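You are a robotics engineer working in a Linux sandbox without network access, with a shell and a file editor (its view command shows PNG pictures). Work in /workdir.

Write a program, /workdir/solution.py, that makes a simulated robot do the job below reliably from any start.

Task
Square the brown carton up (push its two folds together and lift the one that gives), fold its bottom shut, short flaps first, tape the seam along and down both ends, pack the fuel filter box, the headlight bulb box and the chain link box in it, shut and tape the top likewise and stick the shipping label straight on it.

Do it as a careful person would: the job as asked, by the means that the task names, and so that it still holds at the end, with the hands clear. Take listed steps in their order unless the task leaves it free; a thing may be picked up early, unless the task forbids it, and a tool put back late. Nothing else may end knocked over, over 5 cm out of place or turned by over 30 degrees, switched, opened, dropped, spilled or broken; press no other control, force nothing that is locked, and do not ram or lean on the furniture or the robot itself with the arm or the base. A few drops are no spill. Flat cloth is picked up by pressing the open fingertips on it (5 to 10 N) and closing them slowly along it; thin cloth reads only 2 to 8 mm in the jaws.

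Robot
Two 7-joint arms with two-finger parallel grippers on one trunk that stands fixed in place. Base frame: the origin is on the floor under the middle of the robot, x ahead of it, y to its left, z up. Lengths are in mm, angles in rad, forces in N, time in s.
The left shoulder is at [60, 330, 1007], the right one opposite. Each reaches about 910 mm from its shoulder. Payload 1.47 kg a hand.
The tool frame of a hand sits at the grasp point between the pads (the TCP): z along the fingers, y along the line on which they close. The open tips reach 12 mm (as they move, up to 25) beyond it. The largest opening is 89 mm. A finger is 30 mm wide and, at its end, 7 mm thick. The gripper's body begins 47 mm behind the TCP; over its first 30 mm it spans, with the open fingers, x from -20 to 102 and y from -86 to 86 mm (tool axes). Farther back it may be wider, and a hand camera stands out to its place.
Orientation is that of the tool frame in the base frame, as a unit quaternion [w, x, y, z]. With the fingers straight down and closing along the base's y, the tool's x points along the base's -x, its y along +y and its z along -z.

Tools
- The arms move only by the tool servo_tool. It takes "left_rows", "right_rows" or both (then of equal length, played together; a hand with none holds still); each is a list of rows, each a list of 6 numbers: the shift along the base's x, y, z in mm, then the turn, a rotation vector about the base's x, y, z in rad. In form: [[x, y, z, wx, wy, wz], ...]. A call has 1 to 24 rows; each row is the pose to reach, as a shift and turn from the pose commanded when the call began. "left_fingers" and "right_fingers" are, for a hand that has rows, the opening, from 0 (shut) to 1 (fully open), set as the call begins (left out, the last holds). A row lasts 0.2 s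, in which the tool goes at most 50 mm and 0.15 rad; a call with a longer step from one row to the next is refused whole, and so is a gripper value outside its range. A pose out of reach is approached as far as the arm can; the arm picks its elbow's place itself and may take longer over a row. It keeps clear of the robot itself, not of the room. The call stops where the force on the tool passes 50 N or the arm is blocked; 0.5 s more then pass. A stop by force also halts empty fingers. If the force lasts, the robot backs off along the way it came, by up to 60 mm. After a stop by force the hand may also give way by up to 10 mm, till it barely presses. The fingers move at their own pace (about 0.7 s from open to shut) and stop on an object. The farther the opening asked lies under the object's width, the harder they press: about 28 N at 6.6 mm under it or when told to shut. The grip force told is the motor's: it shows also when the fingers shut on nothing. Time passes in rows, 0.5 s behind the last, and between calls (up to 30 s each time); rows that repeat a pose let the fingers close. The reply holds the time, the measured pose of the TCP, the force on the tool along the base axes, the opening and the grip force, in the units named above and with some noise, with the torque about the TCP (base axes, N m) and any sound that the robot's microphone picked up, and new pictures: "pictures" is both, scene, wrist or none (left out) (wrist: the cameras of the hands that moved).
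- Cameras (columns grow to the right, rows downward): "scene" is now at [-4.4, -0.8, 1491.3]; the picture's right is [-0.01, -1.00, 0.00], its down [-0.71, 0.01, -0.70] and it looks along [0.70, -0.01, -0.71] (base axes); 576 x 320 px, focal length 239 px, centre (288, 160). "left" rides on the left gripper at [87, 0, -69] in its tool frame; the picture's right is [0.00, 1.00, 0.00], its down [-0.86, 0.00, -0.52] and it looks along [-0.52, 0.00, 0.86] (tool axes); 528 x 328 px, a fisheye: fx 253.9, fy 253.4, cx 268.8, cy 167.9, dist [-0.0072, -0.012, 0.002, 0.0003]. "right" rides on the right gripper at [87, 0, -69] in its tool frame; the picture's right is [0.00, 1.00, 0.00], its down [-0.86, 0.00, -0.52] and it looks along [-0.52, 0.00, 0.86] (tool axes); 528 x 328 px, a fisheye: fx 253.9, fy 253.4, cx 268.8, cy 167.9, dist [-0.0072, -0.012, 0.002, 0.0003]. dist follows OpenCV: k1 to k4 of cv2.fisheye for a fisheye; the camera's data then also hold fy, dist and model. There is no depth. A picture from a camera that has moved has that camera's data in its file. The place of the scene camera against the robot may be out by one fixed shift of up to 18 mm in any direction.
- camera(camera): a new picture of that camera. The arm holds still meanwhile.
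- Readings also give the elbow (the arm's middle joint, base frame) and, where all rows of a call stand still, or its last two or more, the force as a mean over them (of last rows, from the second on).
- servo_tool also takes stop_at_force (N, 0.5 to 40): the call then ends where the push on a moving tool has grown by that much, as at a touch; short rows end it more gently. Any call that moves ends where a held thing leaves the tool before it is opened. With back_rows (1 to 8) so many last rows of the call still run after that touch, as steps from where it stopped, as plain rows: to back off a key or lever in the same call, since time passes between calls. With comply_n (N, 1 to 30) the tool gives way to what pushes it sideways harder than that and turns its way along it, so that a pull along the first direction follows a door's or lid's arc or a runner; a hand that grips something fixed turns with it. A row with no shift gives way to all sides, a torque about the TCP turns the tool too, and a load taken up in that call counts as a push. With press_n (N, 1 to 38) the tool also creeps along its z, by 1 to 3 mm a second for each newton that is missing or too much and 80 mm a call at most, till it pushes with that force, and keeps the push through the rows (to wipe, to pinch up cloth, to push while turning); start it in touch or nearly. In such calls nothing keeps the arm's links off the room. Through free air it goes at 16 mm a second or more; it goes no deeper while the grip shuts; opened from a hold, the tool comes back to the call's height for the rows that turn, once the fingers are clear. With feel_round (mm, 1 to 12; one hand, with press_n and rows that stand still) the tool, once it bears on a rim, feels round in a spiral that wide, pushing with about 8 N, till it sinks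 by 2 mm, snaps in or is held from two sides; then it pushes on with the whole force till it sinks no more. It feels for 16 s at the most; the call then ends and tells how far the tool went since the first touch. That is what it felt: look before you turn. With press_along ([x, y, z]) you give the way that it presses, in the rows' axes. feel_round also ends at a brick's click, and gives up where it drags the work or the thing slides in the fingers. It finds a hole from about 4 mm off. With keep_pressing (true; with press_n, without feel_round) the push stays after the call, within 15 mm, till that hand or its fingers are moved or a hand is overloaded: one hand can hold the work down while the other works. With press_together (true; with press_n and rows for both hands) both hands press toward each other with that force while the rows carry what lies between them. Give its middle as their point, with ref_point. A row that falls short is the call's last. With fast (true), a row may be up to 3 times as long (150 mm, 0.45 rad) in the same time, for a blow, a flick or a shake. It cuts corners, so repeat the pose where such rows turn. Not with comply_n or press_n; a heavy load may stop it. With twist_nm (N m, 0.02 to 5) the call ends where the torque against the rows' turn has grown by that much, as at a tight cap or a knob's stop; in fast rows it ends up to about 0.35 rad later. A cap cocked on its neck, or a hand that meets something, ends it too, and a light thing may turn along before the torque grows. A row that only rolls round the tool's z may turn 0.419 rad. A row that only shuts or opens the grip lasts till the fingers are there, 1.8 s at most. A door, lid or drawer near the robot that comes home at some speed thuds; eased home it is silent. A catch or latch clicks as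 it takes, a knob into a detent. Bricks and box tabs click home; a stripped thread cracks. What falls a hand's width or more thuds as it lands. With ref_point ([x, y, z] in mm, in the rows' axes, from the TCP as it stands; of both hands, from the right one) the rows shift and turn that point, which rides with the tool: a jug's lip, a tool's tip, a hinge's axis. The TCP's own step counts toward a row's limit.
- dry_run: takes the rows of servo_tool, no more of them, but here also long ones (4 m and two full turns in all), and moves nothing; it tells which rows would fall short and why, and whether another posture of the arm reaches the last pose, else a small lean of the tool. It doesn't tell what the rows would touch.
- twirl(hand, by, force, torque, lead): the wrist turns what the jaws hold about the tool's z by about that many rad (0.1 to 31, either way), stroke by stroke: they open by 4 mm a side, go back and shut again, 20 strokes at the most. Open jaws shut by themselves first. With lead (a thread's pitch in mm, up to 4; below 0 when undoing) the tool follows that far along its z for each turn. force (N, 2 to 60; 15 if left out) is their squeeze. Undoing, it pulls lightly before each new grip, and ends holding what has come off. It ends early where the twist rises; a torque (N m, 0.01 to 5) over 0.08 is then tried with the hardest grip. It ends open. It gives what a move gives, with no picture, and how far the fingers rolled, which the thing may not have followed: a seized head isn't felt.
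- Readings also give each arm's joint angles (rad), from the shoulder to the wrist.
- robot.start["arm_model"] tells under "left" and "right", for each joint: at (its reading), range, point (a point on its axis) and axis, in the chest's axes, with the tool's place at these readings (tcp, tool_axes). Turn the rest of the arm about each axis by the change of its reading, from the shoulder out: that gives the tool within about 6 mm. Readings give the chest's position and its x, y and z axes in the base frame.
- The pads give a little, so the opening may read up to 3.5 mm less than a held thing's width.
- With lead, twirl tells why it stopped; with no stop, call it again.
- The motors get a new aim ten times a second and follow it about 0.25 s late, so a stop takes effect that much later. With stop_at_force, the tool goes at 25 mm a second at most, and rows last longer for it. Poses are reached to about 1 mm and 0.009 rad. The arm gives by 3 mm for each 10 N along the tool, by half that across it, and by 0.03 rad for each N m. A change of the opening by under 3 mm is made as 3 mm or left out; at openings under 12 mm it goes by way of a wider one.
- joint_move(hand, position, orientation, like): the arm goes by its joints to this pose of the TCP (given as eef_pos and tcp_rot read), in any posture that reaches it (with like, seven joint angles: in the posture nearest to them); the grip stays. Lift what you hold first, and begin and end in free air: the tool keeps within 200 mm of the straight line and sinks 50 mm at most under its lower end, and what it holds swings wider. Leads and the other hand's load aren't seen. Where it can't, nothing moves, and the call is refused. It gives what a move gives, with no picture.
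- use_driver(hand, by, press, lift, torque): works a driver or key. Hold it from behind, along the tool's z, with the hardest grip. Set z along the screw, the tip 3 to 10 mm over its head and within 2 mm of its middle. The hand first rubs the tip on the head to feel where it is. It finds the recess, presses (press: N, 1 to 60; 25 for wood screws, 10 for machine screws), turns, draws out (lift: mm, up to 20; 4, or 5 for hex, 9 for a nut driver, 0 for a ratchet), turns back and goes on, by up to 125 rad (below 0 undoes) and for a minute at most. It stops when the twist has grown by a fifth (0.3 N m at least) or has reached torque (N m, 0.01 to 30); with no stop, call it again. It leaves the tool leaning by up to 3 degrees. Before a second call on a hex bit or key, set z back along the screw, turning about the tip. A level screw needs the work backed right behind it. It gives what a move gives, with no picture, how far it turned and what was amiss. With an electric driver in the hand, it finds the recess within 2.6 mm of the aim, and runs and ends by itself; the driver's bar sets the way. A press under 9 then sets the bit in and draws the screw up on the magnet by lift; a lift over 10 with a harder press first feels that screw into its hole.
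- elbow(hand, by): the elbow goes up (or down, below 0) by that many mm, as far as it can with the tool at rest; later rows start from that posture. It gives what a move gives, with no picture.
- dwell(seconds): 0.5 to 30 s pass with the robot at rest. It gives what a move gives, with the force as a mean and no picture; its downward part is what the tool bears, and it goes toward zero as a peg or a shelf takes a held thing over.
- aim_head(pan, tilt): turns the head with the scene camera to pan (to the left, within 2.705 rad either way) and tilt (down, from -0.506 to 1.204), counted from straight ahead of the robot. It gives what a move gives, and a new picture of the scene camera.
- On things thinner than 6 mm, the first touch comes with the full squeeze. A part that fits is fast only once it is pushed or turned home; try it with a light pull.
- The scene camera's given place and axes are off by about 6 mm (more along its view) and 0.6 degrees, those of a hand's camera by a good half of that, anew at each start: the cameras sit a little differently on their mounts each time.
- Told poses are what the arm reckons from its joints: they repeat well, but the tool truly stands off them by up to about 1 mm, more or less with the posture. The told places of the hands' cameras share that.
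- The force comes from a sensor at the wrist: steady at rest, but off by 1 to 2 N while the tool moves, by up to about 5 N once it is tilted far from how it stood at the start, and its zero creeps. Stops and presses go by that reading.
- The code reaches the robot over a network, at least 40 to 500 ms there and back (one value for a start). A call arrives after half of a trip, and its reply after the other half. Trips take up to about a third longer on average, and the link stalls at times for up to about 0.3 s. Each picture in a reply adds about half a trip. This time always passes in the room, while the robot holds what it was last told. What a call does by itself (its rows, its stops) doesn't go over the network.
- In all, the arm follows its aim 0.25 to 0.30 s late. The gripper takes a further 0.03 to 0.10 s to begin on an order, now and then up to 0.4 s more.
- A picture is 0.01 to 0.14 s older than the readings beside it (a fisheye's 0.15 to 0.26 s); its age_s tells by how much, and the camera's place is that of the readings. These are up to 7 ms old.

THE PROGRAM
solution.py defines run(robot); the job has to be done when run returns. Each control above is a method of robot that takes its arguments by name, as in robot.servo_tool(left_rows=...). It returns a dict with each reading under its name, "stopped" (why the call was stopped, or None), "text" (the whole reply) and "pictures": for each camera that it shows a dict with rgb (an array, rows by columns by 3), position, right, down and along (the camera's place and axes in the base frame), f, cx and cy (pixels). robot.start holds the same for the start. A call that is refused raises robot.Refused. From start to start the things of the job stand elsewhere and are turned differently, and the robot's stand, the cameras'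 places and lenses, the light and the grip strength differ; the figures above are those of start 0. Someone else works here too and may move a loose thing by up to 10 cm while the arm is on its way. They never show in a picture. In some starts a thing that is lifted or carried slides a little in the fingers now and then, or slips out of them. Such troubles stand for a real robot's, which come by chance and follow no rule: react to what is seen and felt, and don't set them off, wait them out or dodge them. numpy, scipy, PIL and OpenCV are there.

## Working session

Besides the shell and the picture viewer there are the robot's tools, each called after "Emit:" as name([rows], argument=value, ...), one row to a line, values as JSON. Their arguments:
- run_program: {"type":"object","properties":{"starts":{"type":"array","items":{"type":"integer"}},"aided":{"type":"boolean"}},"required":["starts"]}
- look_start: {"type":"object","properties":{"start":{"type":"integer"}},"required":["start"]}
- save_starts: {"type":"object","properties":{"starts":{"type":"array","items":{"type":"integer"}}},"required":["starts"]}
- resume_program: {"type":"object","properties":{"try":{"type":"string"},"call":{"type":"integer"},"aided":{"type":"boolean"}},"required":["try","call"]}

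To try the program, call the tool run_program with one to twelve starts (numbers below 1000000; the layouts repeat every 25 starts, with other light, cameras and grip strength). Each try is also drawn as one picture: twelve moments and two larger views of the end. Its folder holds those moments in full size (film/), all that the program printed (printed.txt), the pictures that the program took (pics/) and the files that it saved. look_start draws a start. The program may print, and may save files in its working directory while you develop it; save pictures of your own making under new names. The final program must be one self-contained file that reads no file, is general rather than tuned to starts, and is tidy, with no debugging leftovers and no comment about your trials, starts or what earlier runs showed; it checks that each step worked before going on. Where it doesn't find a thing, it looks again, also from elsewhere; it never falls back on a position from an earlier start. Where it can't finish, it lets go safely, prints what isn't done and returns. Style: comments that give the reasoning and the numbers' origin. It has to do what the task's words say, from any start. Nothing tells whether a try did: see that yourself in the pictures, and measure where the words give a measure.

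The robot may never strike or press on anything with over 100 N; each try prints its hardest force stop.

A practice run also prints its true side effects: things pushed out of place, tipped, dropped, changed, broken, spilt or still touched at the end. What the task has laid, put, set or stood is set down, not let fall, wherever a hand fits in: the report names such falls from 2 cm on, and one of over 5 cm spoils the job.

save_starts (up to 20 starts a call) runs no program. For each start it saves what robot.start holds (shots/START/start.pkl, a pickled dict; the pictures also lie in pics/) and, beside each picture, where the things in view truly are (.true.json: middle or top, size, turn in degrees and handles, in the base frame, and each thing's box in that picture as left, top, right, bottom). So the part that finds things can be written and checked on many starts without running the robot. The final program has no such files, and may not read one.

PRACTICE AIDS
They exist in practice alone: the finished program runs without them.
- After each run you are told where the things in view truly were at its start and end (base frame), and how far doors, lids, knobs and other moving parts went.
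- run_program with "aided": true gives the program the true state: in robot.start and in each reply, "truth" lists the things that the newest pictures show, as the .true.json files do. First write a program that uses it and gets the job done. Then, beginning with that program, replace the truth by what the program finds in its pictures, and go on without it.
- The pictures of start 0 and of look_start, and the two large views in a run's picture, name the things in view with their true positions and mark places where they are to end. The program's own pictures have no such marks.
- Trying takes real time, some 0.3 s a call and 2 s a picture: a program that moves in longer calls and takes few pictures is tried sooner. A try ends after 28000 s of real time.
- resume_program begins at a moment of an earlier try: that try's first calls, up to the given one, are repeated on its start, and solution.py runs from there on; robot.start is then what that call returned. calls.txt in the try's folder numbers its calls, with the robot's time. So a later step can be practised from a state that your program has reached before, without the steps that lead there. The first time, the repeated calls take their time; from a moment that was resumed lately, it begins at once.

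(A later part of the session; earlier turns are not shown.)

View /workdir/tmp/m1.png

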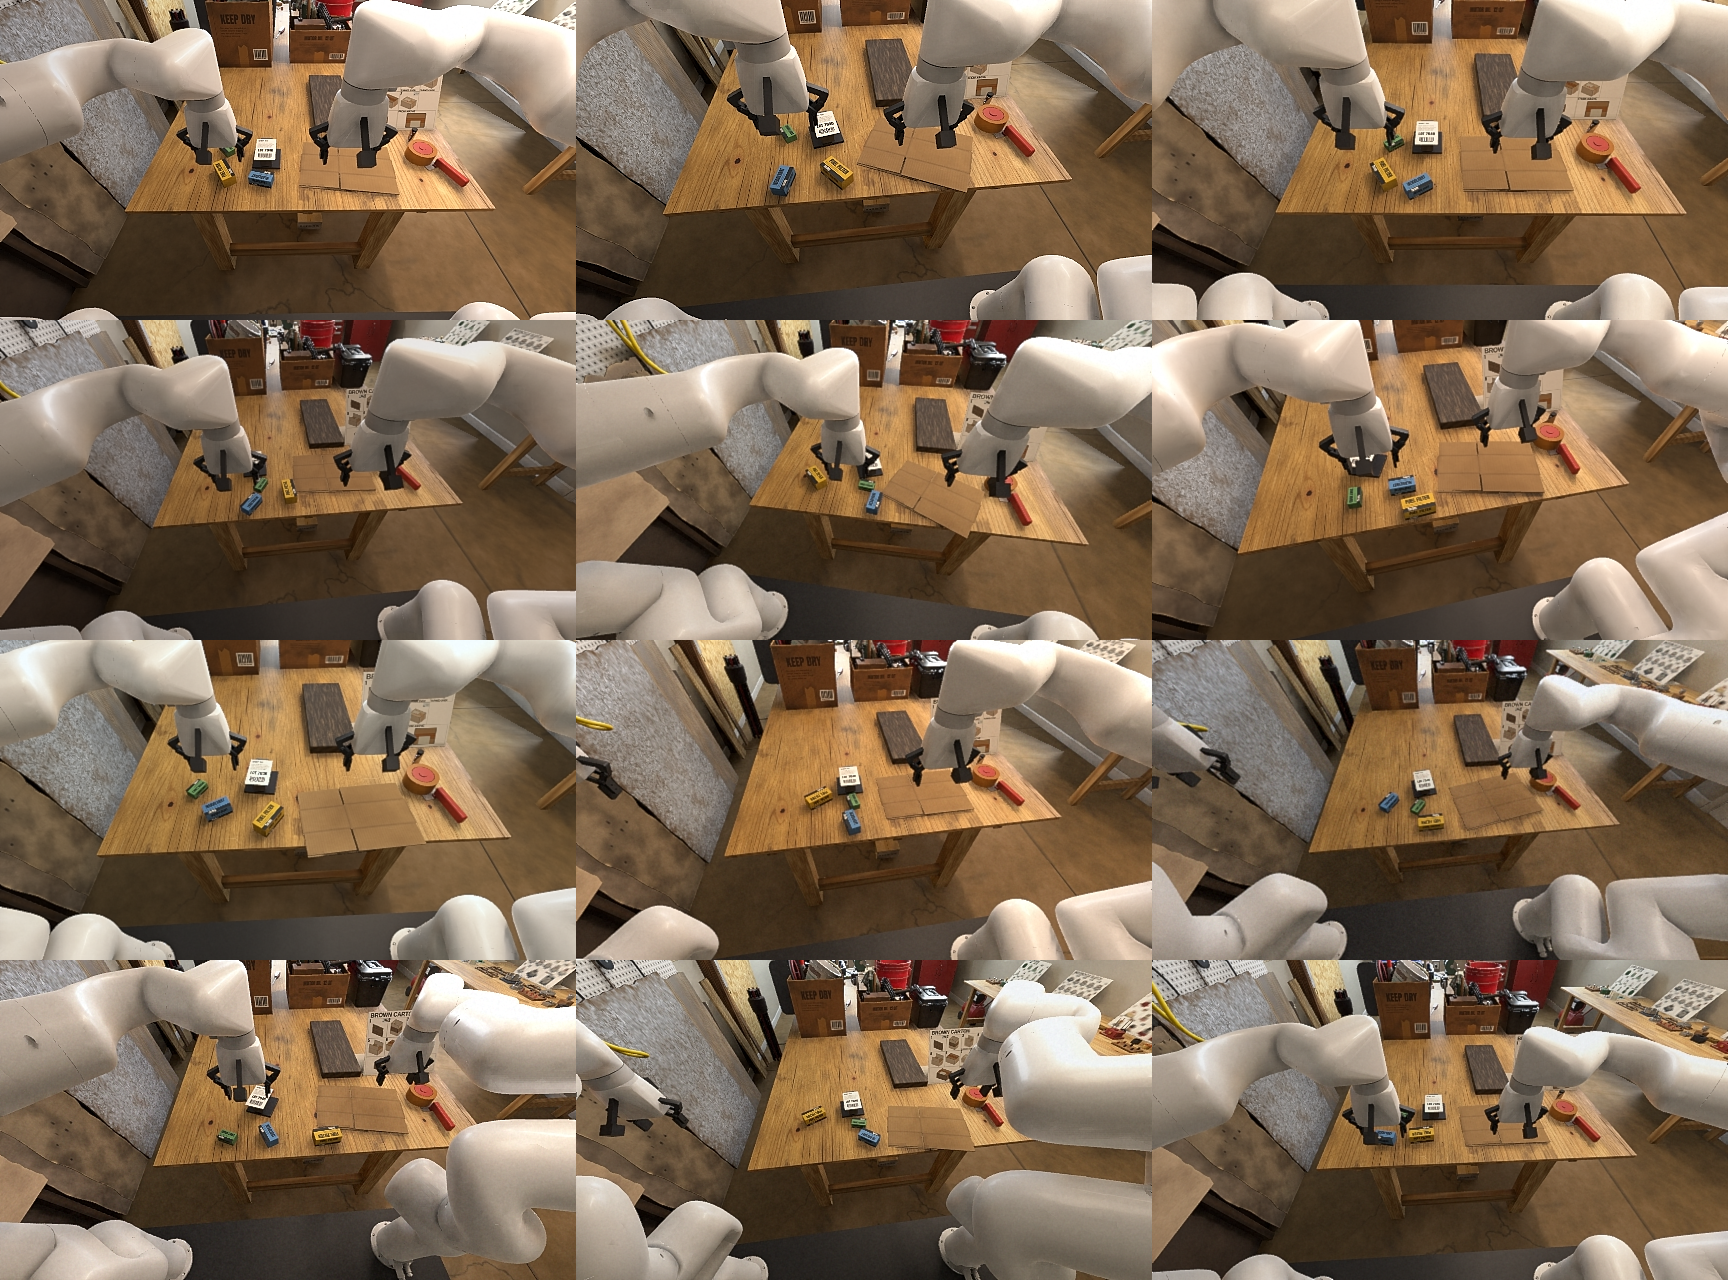

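View /workdir/tmp/s0.png

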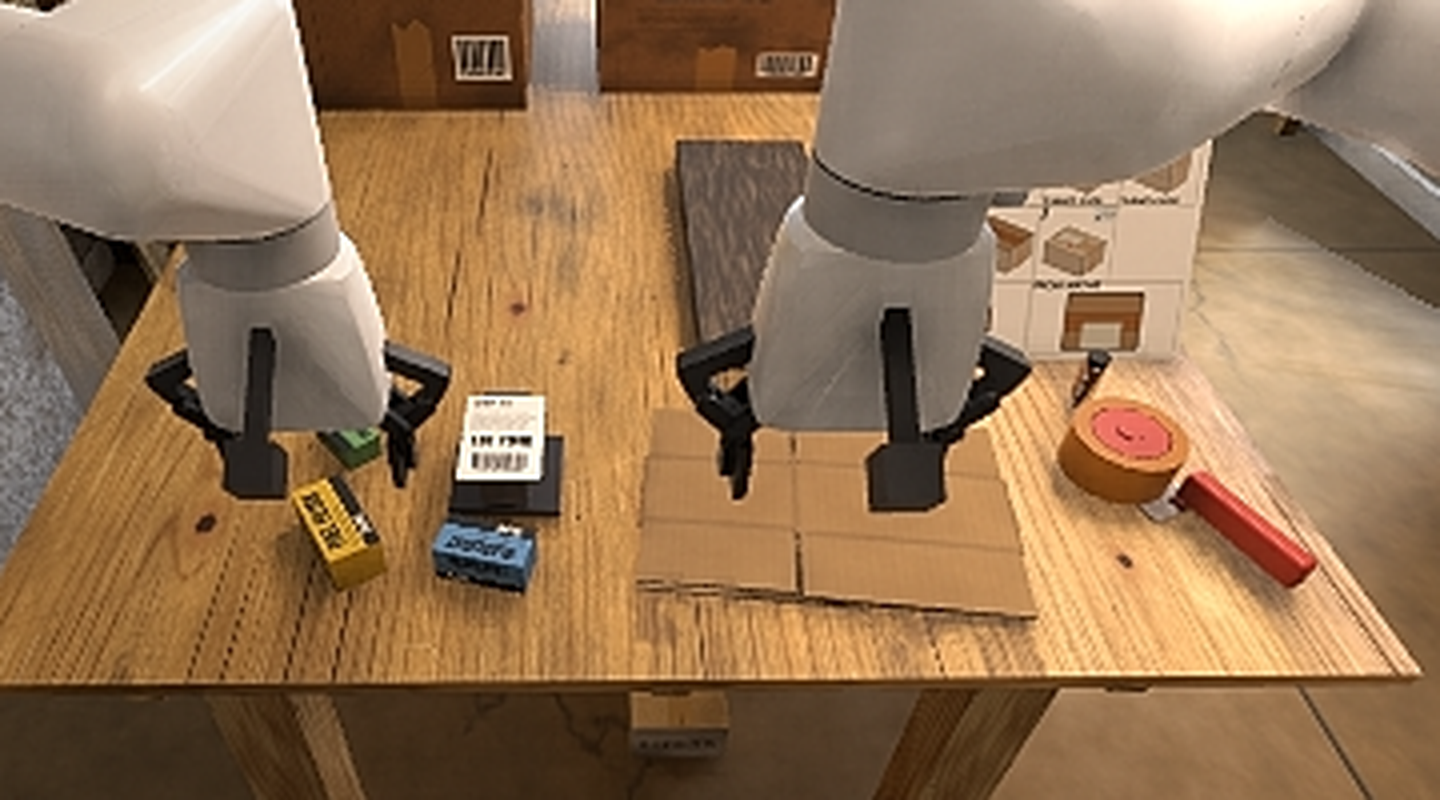

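```bash
cd /workdir; python3 - <<'E'
import json,glob,pickle
for s in range(25):
    th={}
    for c in ['scene','left','right']:
        for t in json.load(open(f'/workdir/shots/{s}/pics/000_{c}.true.json'))['things']:
            th[t['name']]=t
    def f(n,k='centre'):
        if n not in th: return '      -       '
        t=th[n]; return '%4d %4d %4d'%(t[k][0],t[k][1],t['yaw'])
    d=pickle.load(open(f'shots/{s}/start.pkl','rb'))
    print('%2d'%s,'C',f('brown carton inside','top'),th['brown carton inside']['top'][2],'|G',f('red tape gun'),'|L',f('shipping label'),'|F',f('fuel filter box'),'|H',f('headlight bulb box'),'|K',f('chain link box'),[int(x) for x in d['left_eef_pos']],[int(x) for x in d['right_eef_pos']], int(d['pictures']['scene']['f']))
    if s==6: g=th['red tape gun']
print(g)
E
```

```text
 0 C  616 -157  -97 878.0 |G       -        |L  673   78  -91 |F  599  229   31 |H  574   91   75 |K  738  246 -139 [432, 164, 1076] [369, -127, 1130] 239
 1 C  558 -157 -115 878.0 |G       -        |L  655   67  -78 |F  482   37 -139 |H  470  201  -16 |K  681  206 -151 [375, 111, 1132] [358, -158, 1094] 259
 2 C  508 -185  -90 878.0 |G       -        |L  622   40  -90 |F  477  179 -147 |H  433   63  -59 |K  627  164  -51 [362, 148, 1110] [352, -169, 1098] 248
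 3 C  641 -180  -93 878.0 |G       -        |L  719  104  -88 |F  561  -47    6 |H  510  111  143 |K  615   76  151 [376, 106, 1105] [328, -212, 1131] 204
 4 C  548 -104 -117 878.0 |G       -        |L  646   83  -71 |F  557  306 -136 |H  463   43  -10 |K  549   84   83 [373, 119, 1084] [345, -184, 1115] 204
 5 C  552 -222 -103 878.0 |G       -        |L  651  123 -110 |F  438  -33  -86 |H  535    8   92 |K  520  163   -2 [387, 59, 1089] [422, -255, 1076] 257
 6 C  399 -178  -86 878.0 |G  543 -518   13 |L  597   61  -98 |F  438   32  -36 |H  487  199  -63 |K  584  283  147 [438, 146, 1061] [409, -215, 1075] 256
 7 C  608 -285  -90 878.0 |G       -        |L  722  -60  -90 |F  661   73  120 |H  519  -46 -167 |K  628  -64 -168 [414, 517, 1145] [386, -254, 1123] 231
 8 C  480 -254  -80 878.0 |G  569 -595   16 |L  617   -7  -83 |F  423  -24   92 |H  546  152  146 |K  512   27  145 [408, 527, 1135] [443, -326, 1043] 191
 9 C  537 -275 -101 879.0 |G  560 -645    1 |L  590   61 -112 |F  416 -186   96 |H  439   32 -156 |K  444  187 -115 [386, 65, 1096] [466, -382, 1040] 211
10 C  499 -289 -102 878.0 |G       -        |L  668  -39  -87 |F  639  143  117 |H  484  -97   54 |K  575  -62   76 [420, 505, 1071] [409, -390, 1100] 192
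11 C  608 -235  -90 878.0 |G       -        |L  722  -10  -90 |F  581   46   95 |H  574  199 -102 |K  697  135 -109 [370, 126, 1080] [403, -226, 1041] 211
12 C  528 -275  -80 878.0 |G       -        |L  669  -40  -98 |F  548  -57   26 |H  676   88   35 |K  480  210   16 [452, 97, 1043] [322, -222, 1142] 241
13 C  508 -185  -90 878.0 |G  559 -576   10 |L  622   40  -90 |F  493   77 -108 |H  435  227   59 |K  531  204   98 [374, 579, 1075] [421, -273, 1056] 215
14 C  635 -190  -84 879.0 |G       -        |L  722   40  -90 |F  523  -15   33 |H  683  176 -163 |K  597   89  123 [382, 84, 1128] [358, -157, 1093] 230
15 C  535 -204  -59 878.0 |G       -        |L  647   45  -90 |F  476   26   -7 |H  544  111  178 |K  477  277 -149 [364, 141, 1089] [345, -184, 1114] 207
16 C  576 -249 -106 879.0 |G       -        |L  672  -10  -90 |F  512  -53  -55 |H  500   40    3 |K  557  124 -115 [405, 532, 1077] [433, -267, 1112] 208
17 C  533 -251 -113 878.0 |G       -        |L  672  -10  -90 |F  576  212 -141 |H  569   99  -26 |K  468    0  165 [400, 541, 1088] [404, -315, 1051] 247
18 C  497 -124 -113 879.0 |G       -        |L  622   90  -90 |F  510  107  170 |H  589  243  -22 |K  449  303  -74 [428, 173, 1055] [426, -178, 1068] 249
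19 C  573 -183  178 879.0 |G       -        |L  536  -18  -96 |F  417   31   71 |H  509  210  -88 |K  528  103    6 [382, 82, 1134] [371, -275, 1091] 241
20 C  558 -185  -90 878.0 |G       -        |L  672   40  -90 |F  462  147    1 |H  614  167  155 |K  534  248 -177 [429, 173, 1058] [400, -232, 1045] 229
21 C  419 -142  -84 879.0 |G       -        |L  571   60  -55 |F  438   27   20 |H  419  112   -9 |K  503  295  114 [428, 174, 1073] [347, -180, 1112] 234
22 C  444 -239  -94 878.0 |G       -        |L  556  -19  -98 |F  423    0 -162 |H  409  115  146 |K  581  135  180 [380, 90, 1070] [372, -274, 1091] 247
23 C  519 -172  -88 878.0 |G  612 -525   18 |L  671  113  -95 |F  504   35  -80 |H  528  128  176 |K  550  283   93 [375, 109, 1138] [448, -242, 1092] 199
24 C  454 -238  -85 879.0 |G       -        |L  558   -2  -87 |F  739  -45  151 |H  541  228   42 |K  418    6 -129 [389, 46, 1089] [352, -299, 1121] 262
{'name': 'red tape gun', 'centre': [543.0, -518.0, 829.0], 'size': [307.0, 125.0, 58.0], 'yaw': 13.0, 'tilt': 0, 'foot_top_z': [800.0, 858.0], 'handles': [[456.0, -555.0, 829.0]], 'box': [53, 90, 148, 253]}
```

```bash
cd /workdir; python3 -c "
from PIL import Image
ims=[Image.open(f'shots/{i}/pics/000_scene.png').crop((120,20,540,250)) for i in range(12,25)]
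W,H=ims[0].size
m=Image.new('RGB',(W*4,H*4))
for i,im in enumerate(ims): m.paste(im,((i%4)*W,(i//4)*H))
m.save('tmp/m1.png')
"
mkdir -p src; cat > src/base0.py <<'E'
import math, pickle
import numpy as np
import cv2
from scipy.spatial.transform import Rotation as Rot

def q2R(q): return Rot.from_quat([q[1], q[2], q[3], q[0]]).as_matrix()
def R2q(R):
    x, y, z, w = Rot.from_matrix(R).as_quat(); return [float(w), float(x), float(y), float(z)]
def rv(v): return Rot.from_rotvec(np.asarray(v, float)).as_matrix()
def logR(R): return Rot.from_matrix(R).as_rotvec()
def Rx(d): return rv([math.radians(d), 0, 0])
def Ry(d): return rv([0, math.radians(d), 0])
def Rz(d): return rv([0, 0, math.radians(d)])
def unit(v):
    v = np.asarray(v, float); return v / np.linalg.norm(v)
def V(*a): return np.array(a, float)
DOWN = np.diag([-1., 1., -1.])

class Bot:
    def __init__(s, robot):
        s.r = robot; s.last = robot.start; s.cmd = {}; s.n = 0
        for h in ('left', 'right'): s.sync(h)
    def pose(s, h): return np.array(s.last[h + '_eef_pos'], float), q2R(s.last[h + '_tcp_rot'])
    def sync(s, h): s.cmd[h] = s.pose(h)
    def force(s, h): return np.array(s.last[h + '_force'], float)
    def upd(s, rep):
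        d = dict(s.last); d.update(rep); s.last = d; return rep
    def move(s, h, p=None, R=None, fingers=None, step=45, **kw):
        p0, R0 = s.cmd[h]
        p = p0 if p is None else np.asarray(p, float); R = R0 if R is None else R
        w = logR(R @ R0.T)
        n = max(1, math.ceil(np.linalg.norm(p - p0) / step), math.ceil(np.linalg.norm(w) / 0.14))
        poses = [(p0 + (p - p0) * (i + 1) / n, rv(w * (i + 1) / n) @ R0) for i in range(n)]
        for i in range(0, n, 24):
            pc, Rc = s.cmd[h]
            rows = [[*map(float, a - pc), *map(float, logR(b @ Rc.T))] for a, b in poses[i:i + 24]]
            args = {h + '_rows': rows, **kw}
            if fingers is not None: args[h + '_fingers'] = fingers
            rep = s.upd(s.r.servo_tool(**args))
            s.cmd[h] = poses[min(n, i + 24) - 1]
            if rep['stopped']:
                print('STOP', rep['stopped']); s.sync(h); break
        e = np.linalg.norm(s.pose(h)[0] - s.cmd[h][0])
        if e > 4: print('short by', e, rep['text'][:300]); s.sync(h)
        return rep
    def snap(s, cam, name):
        rep = s.upd(s.r.camera(camera=cam)); pic = rep['pictures'][cam]
        pickle.dump((pic, rep.get('truth')), open(name + '.pkl', 'wb'))
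        return pic
CAM_P = V(87, 0, -69); CAM_A = unit([-0.517, 0, 0.856])
def cam_pose(R, target, dist):
    return np.asarray(target, float) - R @ CAM_A * dist - R @ CAM_P
E
cat > src/e1.py <<'E'
def run(robot):
    b = Bot(robot)
    b.move('left', V(400, 450, 1150))
    rep = b.move('right', V(350, -650, 1150))
    print(rep['text']); print([k for k in rep])
    rep = robot.aim_head(pan=-0.4, tilt=0.7); print(rep['text'][:200])
    b.snap('scene', 's1')
    for t in b.last['truth']: print(t)
    # the tape gun from above
    b.move('right', cam_pose(DOWN, V(560, -570, 830), 300), DOWN); b.snap('right', 'gun1')
    R = Ry(31) @ DOWN
    b.move('right', cam_pose(R, V(560, -570, 830), 260), R); b.snap('right', 'gun2')
    b.move('right', cam_pose(R, V(660, -560, 830), 170), R); b.snap('right', 'gun3')
    R = Ry(-35) @ DOWN
    b.move('right', V(600, -500, 1050), R); b.snap('right', 'card1')
    print(b.last['right_joint angles'])
E
cat src/base0.py src/e1.py > solution.py
```

```text
(no output)
```

View /workdir/tmp/m1.png

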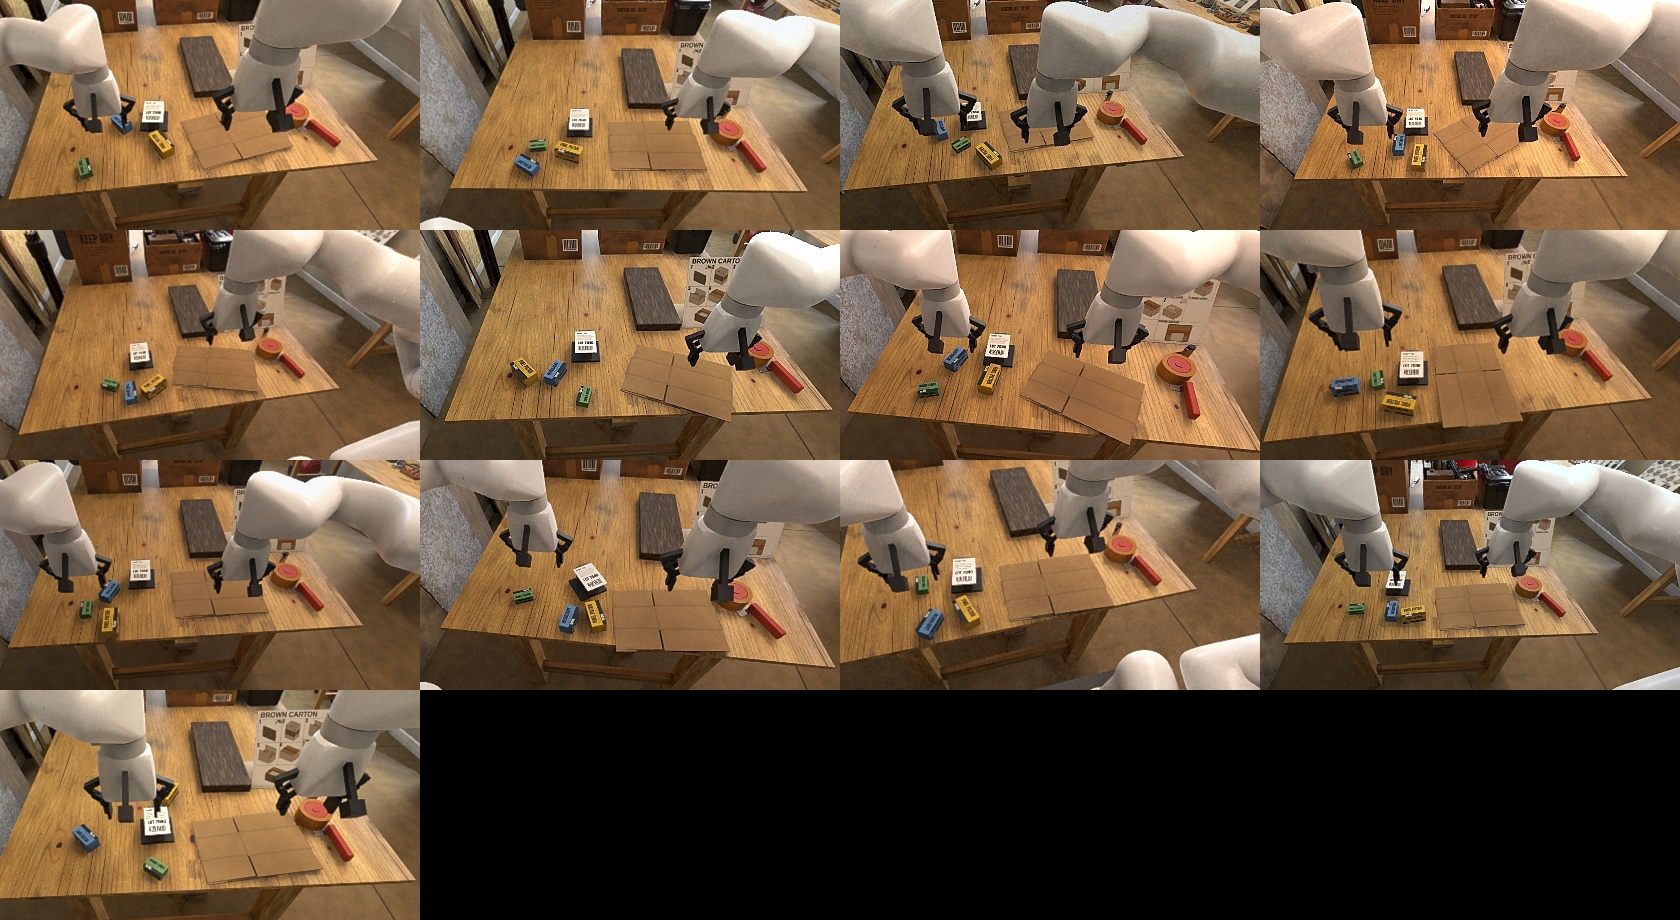

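Emit:
run_program(starts=[2], aided=true)

```text
start 2: the program ran to its end; ended at 15 s after 12 calls; force stops 0; side effects: none; picture: runs/004_start2/film.png
truly, at the start (base frame, mm): brown carton middle [550.0, -185.0, 802.0], turned -90.0 degrees; fuel filter box middle [477.0, 179.0, 822.0], turned -147.0 degrees; brown carton inside top [508.0, -185.0, 878.0], turned -90.0 degrees; headlight bulb box middle [433.0, 63.0, 820.0], turned -59.0 degrees; chain link box middle [627.0, 164.0, 814.0], turned -51.0 degrees; shipping label middle [622.0, 40.0, 875.0], turned -90.0 degrees; brown carton left bottom flap middle [468.0, -155.0, 808.0], turned to 0.0 degrees (shut 90.0, open 0.0); brown carton front bottom flap middle [464.0, -185.0, 802.0], turned to 0.0 degrees (shut 90.0, open 0.0); brown carton back bottom flap middle [464.0, -335.0, 811.0], turned to 0.0 degrees (shut 90.0, open 0.0); brown carton left wall middle [550.0, -155.0, 808.0], turned to 2.0 degrees (shut 90.0, open 0.0); brown carton back wall middle [550.0, -335.0, 811.0], turned to 178.0 degrees (shut 90.0, open 0.0); brown carton left top flap middle [632.0, -155.0, 808.0], turned to 0.0 degrees (shut 90.0, open 0.0); label stand middle [640.0, 40.0, 837.0], turned -90.0 degrees; brown carton front top flap middle [636.0, -185.0, 802.0], turned to 0.0 degrees (shut 90.0, open 0.0); brown carton back top flap middle [636.0, -335.0, 811.0], turned to 0.0 degrees (shut 90.0, open 0.0)
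truly, at the end (base frame, mm): brown carton middle [550.0, -185.0, 802.0], turned -90.0 degrees; fuel filter box middle [477.0, 179.0, 822.0], turned -147.0 degrees; brown carton inside top [508.0, -185.0, 878.0], turned -90.0 degrees; headlight bulb box middle [433.0, 63.0, 820.0], turned -59.0 degrees; chain link box middle [627.0, 164.0, 814.0], turned -51.0 degrees; shipping label middle [622.0, 40.0, 875.0], turned -90.0 degrees; red tape gun middle [559.0, -576.0, 829.0], turned 10.0 degrees; brown carton right top flap middle [632.0, -365.0, 804.0], turned to -0.0 degrees (shut 90.0, open 0.0); brown carton right wall middle [550.0, -365.0, 804.0], turned to 2.0 degrees (shut 90.0, open 0.0); brown carton back top flap middle [636.0, -335.0, 811.0], turned to 0.0 degrees (shut 90.0, open 0.0); brown carton back wall middle [550.0, -335.0, 811.0], turned to 178.0 degrees (shut 90.0, open 0.0); carton leaflet middle [869.0, -560.0, 924.0], turned -90.0 degrees; brown carton back bottom flap middle [464.0, -335.0, 811.0], turned to 0.0 degrees (shut 90.0, open 0.0); brown carton front top flap middle [636.0, -185.0, 802.0], turned to 0.0 degrees (shut 90.0, open 0.0); brown carton left top flap middle [632.0, -155.0, 808.0], turned to 0.0 degrees (shut 90.0, open 0.0); brown carton front bottom flap middle [464.0, -185.0, 802.0], turned to 0.0 degrees (shut 90.0, open 0.0)
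truly, parts that move: brown carton left bottom flap turns from 90 (shut) to 0 (open) degrees: 0 at the start, 0 to 0 on the way, 0 at the end; brown carton front bottom flap turns from 90 (shut) to 0 (open) degrees: 0 at the start, 0 to 0 on the way, 0 at the end; brown carton back bottom flap turns from 90 (shut) to 0 (open) degrees: 0 at the start, 0 to 0 on the way, 0 at the end; brown carton left wall turns from 90 (shut) to 0 (open) degrees: 2 at the start, 2 to 2 on the way, 2 at the end; brown carton back wall turns from 90 (shut) to 0 (open) degrees: 178 at the start, 178 to 178 on the way, 178 at the end; brown carton left top flap turns from 90 (shut) to 0 (open) degrees: 0 at the start, 0 to 0 on the way, 0 at the end; brown carton front top flap turns from 90 (shut) to 0 (open) degrees: 0 at the start, 0 to 0 on the way, 0 at the end; brown carton back top flap turns from 90 (shut) to 0 (open) degrees: 0 at the start, 0 to 0 on the way, 0 at the end
0.0]
chest position: [-0.0, 0.3, 1007.1]
chest axes: [[1.0, 0.0, -0.0001], [0.0, 1.0, -0.0002], [0.0001, 0.0002, 1.0]]
head pan, tilt: [0.003, 0.878]
['stopped', 'text', 'clock', 'left_eef_pos', 'left_tcp_rot', 'left_force', 'left_ft_torque', 'left_finger_gap', 'left_gripper_force', 'left_joint angles', 'left_elbow', 'right_eef_pos', 'right_tcp_rot', 'right_force', 'right_ft_torque', 'right_finger_gap', 'right_gripper_force', 'right_joint angles', 'right_elbow', "right joints allow a turn about the tool's z of", 'chest position', 'chest axes', 'head pan, tilt', 'truth', 'pictures']
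clock: 6.6
left_eef_pos: [400.3, 450.4, 1149.9]
left_tcp_rot: [0.001, 0.0, 1.0, 0.0]
left_force: [-0.2, -0.2, -0.2]
left_ft_torque: [0.03, -0.03, -0.01]
left_finger_gap: 88.8
left_gripper_force: 0.0
l
{'name': 'brown carton', 'centre': [550.0, -185.0, 802.0], 'size': [210.0, 96.0, 4.0], 'yaw': -90.0, 'tilt': 0, 'foot_top_z': [800.0, 803.0]}
{'name': 'fuel filter box', 'centre': [477.0, 179.0, 822.0], 'size': [100.0, 50.0, 45.0], 'yaw': -147.0, 'tilt': 0, 'foot_top_z': [800.0, 845.0]}
{'name': 'brown carton inside', 'top': [508.0, -185.0, 878.0], 'size': [198.0, 138.0], 'yaw': -90.0}
{'name': 'headlight bulb box', 'centre': [433.0, 63.0, 820.0], 'size': [85.0, 45.0, 40.0], 'yaw': -59.0, 'tilt': 0, 'foot_top_z': [800.0, 840.0]}
{'name': 'chain link box', 'centre': [627.0, 164.0, 814.0], 'size': [65.0, 40.0, 28.0], 'yaw': -51.0, 'tilt': 0, 'foot_top_z': [800.0, 828.0]}
{'name': 'shipping label', 'centre': [622.0, 40.0, 875.0], 'size': [76.0, 114.0, 0.0], 'yaw': -90.0, 'tilt': 0, 'foot_top_z': [874.0, 876.0]}
{'name': 'red tape gun', 'centre': [559.0, -576.0, 829.0], 'size': [307.0, 125.0, 58.0], 'yaw': 10.0, 'tilt': 0, 'foot_top_z': [800.0, 858.0], 'handles': [[470.0, -609.0, 829.0]]}
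short by 36.33626906568557 clock: 10.6
left_eef_pos: [399.8, 450.5, 1149.8]
left_tcp_rot: [0.001, -0.001, 1.0, -0.001]
left_force: [-0.2, 0.0, 0.4]
left_ft_torque: [-0.01, -0.03, 0.01]
left_finger_gap: 88.8
left_gripper_force: 0.1
left_joint angles: [1.047, -0.735, -0.833, 1.831, -0.536, 1.817, -2.922]
left_elbow: [9.1, 497.0
short by 166.0510814101718 clock: 11.9
left_eef_pos: [400.0, 450.1, 1149.8]
left_tcp_rot: [0.001, 0.0, 1.0, 0.0]
left_force: [-0.1, 0.0, -0.1]
left_ft_torque: [0.0, -0.01, 0.0]
left_finger_gap: 88.8
left_gripper_force: 0.0
left_joint angles: [1.049, -0.735, -0.833, 1.831, -0.536, 1.817, -2.922]
left_elbow: [9.1, 497.0, 1248.1
[1.705, -1.714, -0.916, 2.012, -1.724, 1.691, -2.679]
```

```bash
cd /workdir; ls runs/004_start2 runs/004_start2/pics runs/004_start2/film; cat runs/004_start2/calls.txt | cut -c1-200; grep -n "joints allow" runs/004_start2/printed.txt; cat > tools/mont.py <<'E'
import sys
from PIL import Image
# usage: mont.py out cols scale files...
out, cols, sc = sys.argv[1], int(sys.argv[2]), float(sys.argv[3])
ims=[Image.open(f).convert('RGB') for f in sys.argv[4:]]
ims=[i.resize((int(i.width*sc),int(i.height*sc)),Image.LANCZOS) for i in ims]
W=max(i.width for i in ims);H=max(i.height for i in ims)
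m=Image.new('RGB',(W*cols,H*((len(ims)+cols-1)//cols)))
for k,i in enumerate(ims): m.paste(i,((k%cols)*W,(k//cols)*H))
m.save(out)
E
python3 tools/mont.py tmp/m.png 2 1.5 $(ls runs/004_start2/pics/*.png | tail -6)
```

```text
runs/004_start2:
calls.txt
card1.pkl
film
film.png
gun1.pkl
gun2.pkl
gun3.pkl
pics
printed.txt
s1.pkl
solution.py

runs/004_start2/film:
00_0s.png
01_0s.png
02_5s.png
03_5s.png
04_7s.png
05_7s.png
06_7s.png
07_7s.png
08_12s.png
09_12s.png
10_15s.png
11_15s.png

runs/004_start2/pics:
000_left.json
000_left.png
000_right.json
000_right.png
000_scene.json
000_scene.png
004_scene.json
004_scene.png
005_scene.json
005_scene.png
007_right.json
007_right.png
009_right.json
009_right.png
012_right.json
012_right.png
014_right.json
014_right.png
1 2.1 s servo_tool
2 5.1 s servo_tool
3 6.6 s aim_head
4 6.9 s camera
5 8.8 s servo_tool
6 9.0 s camera
7 10.6 s servo_tool
8 10.9 s camera
9 11.9 s servo_tool
10 12.2 s camera
11 14.4 s servo_tool
12 14.6 s camera
18:right joints allow a turn about the tool's z of: [6.283, 0.0]
22:['stopped', 'text', 'clock', 'left_eef_pos', 'left_tcp_rot', 'left_force', 'left_ft_torque', 'left_finger_gap', 'left_gripper_force', 'left_joint angles', 'left_elbow', 'right_eef_pos', 'right_tcp_rot', 'right_force', 'right_ft_torque', 'right_finger_gap', 'right_gripper_force', 'right_joint angles', 'right_elbow', "right joints allow a turn about the tool's z of", 'chest position', 'chest axes', 'head pan, tilt', 'truth', 'pictures']
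```

View /workdir/tmp/m.png

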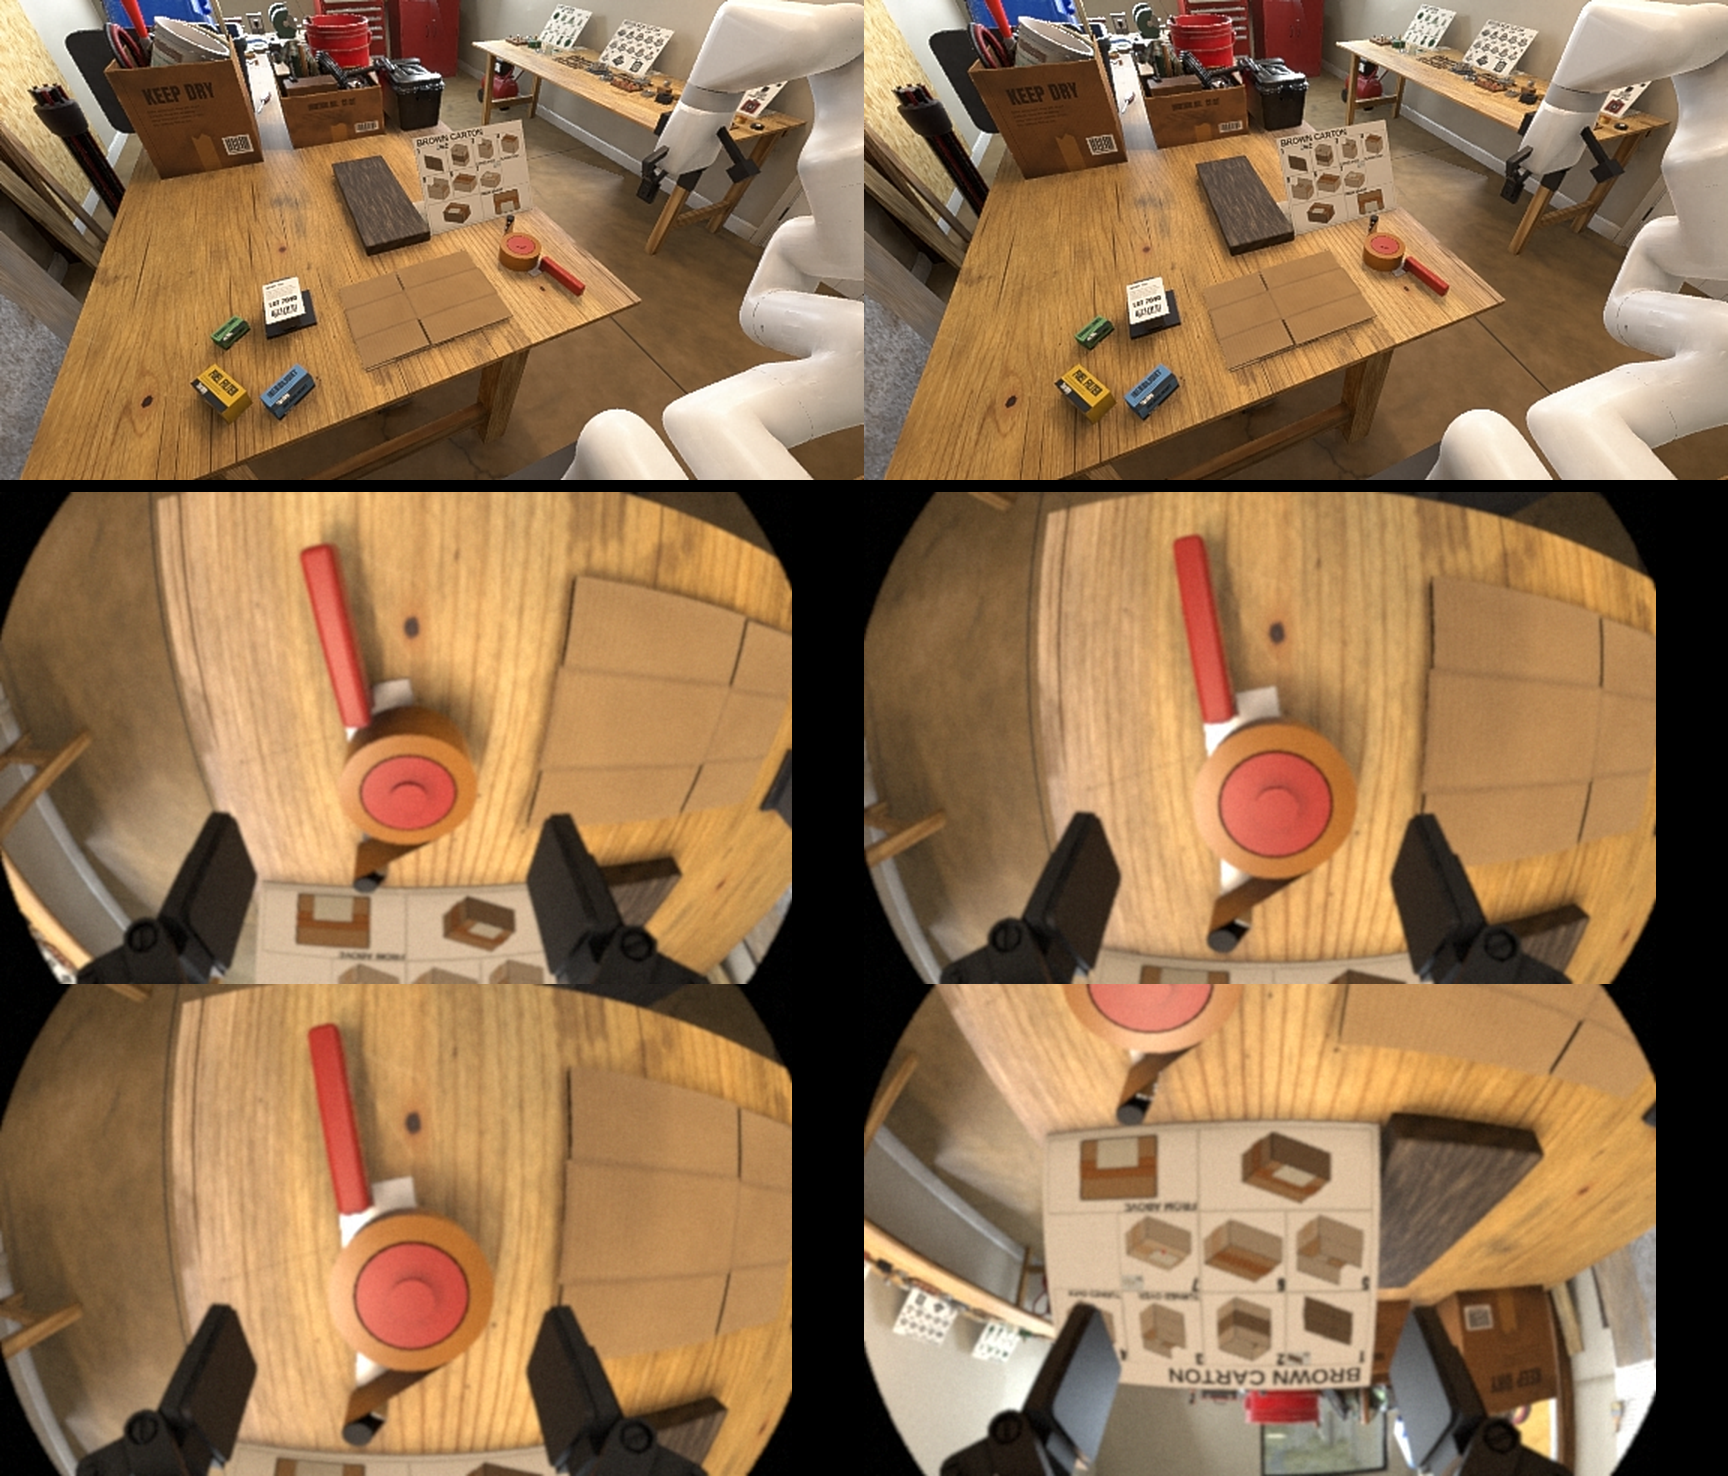

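View /workdir/runs/004_start2/film.png

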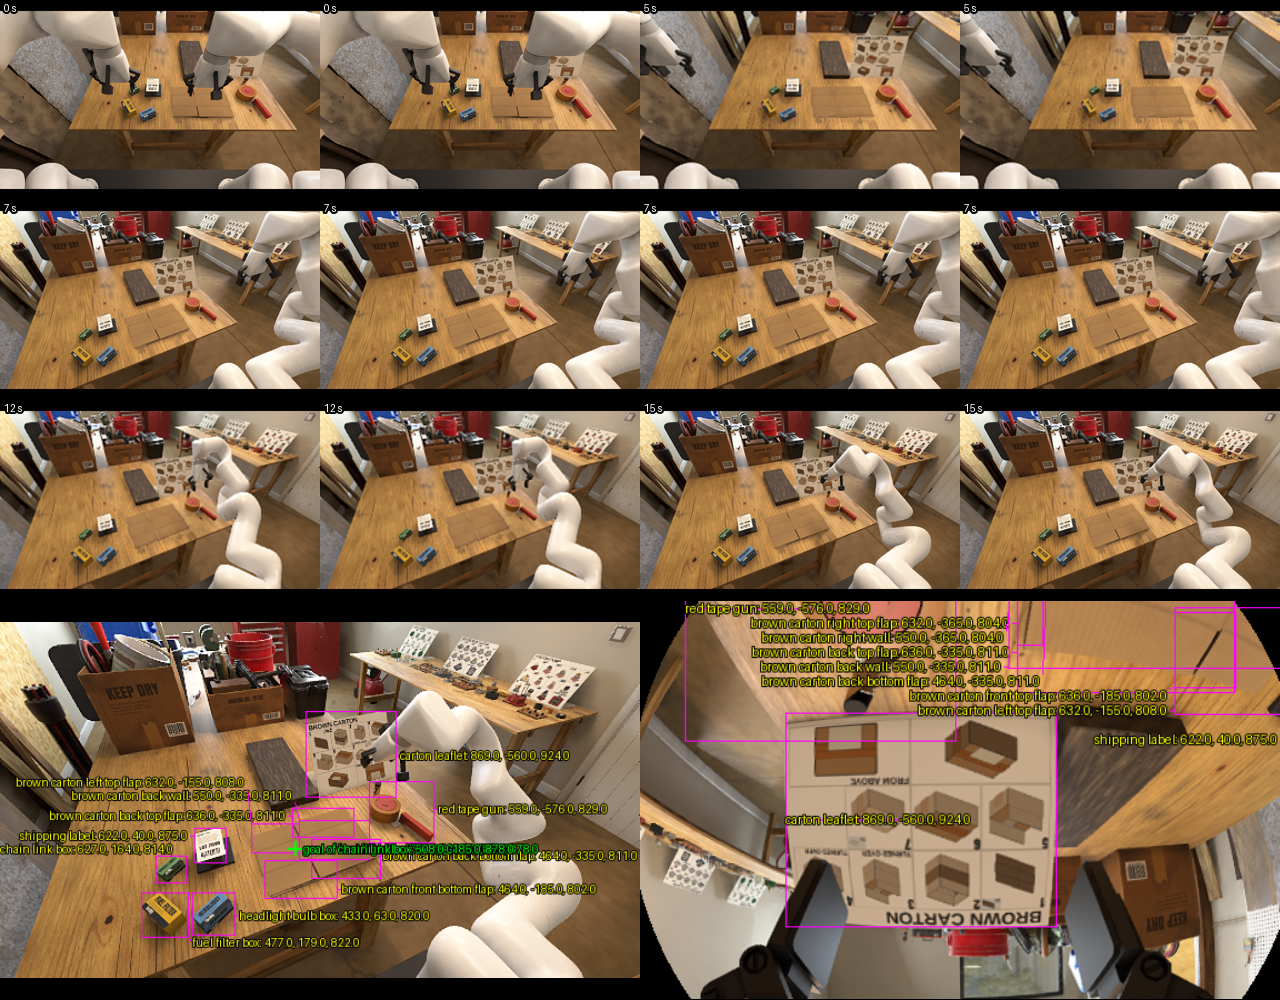

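```bash
cd /workdir; cat > src/e2.py <<'E'
def run(robot):
    b = Bot(robot)
    # leaflet: plane leaning; centre 869,-560,924
    R = Ry(-42) @ DOWN
    b.move('right', V(500, -450, 1080), R)
    for i,(y,z,x) in enumerate([(-510, 985, 885), (-610, 985,885), (-610, 915,867), (-510, 915,867), (-560, 880,857)]):
        b.move('right', cam_pose(R, V(x, y, z), 160 if i<4 else 200), R); b.snap('right', 'card%d' % i)
    for t in b.last['truth']:
        if 'leaf' in t['name']: print(t)
    b.move('right', V(500, -500, 1050), DOWN)
    # gun: camera on the far side, looking back
    R = Rz(90) @ Ry(31) @ DOWN
    b.move('right', cam_pose(R, V(690, -570, 858), 200), R); b.snap('right', 'gun1')
    b.move('right', cam_pose(R, V(690, -570, 858), 140), R); b.snap('right', 'gun2')
    R = Rz(90) @ Ry(-15) @ DOWN
    b.move('right', cam_pose(R, V(680, -600, 830), 200), R)
    b.move('right', cam_pose(R, V(680, -600, 830), 140), R); b.snap('right', 'gun3')
    b.move('right', V(600, -550, 1000), DOWN)
    R = Rz(-90) @ Ry(-10) @ DOWN
    b.move('right', cam_pose(R, V(720, -570, 830), 250), R)
    b.move('right', cam_pose(R, V(720, -570, 830), 160), R); b.snap('right', 'gun4')
    # label
    b.move('left', cam_pose(DOWN, V(622, 40, 875), 180), DOWN); b.snap('left', 'lab1')
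    R = Rz(-90) @ Ry(-35) @ DOWN
    b.move('left', cam_pose(R, V(622, 40, 875), 260), R)
    b.move('left', cam_pose(R, V(622, 40, 860), 200), R); b.snap('left', 'lab2')
E
cat src/base0.py src/e2.py > solution.py
```

```text
(no output)
```

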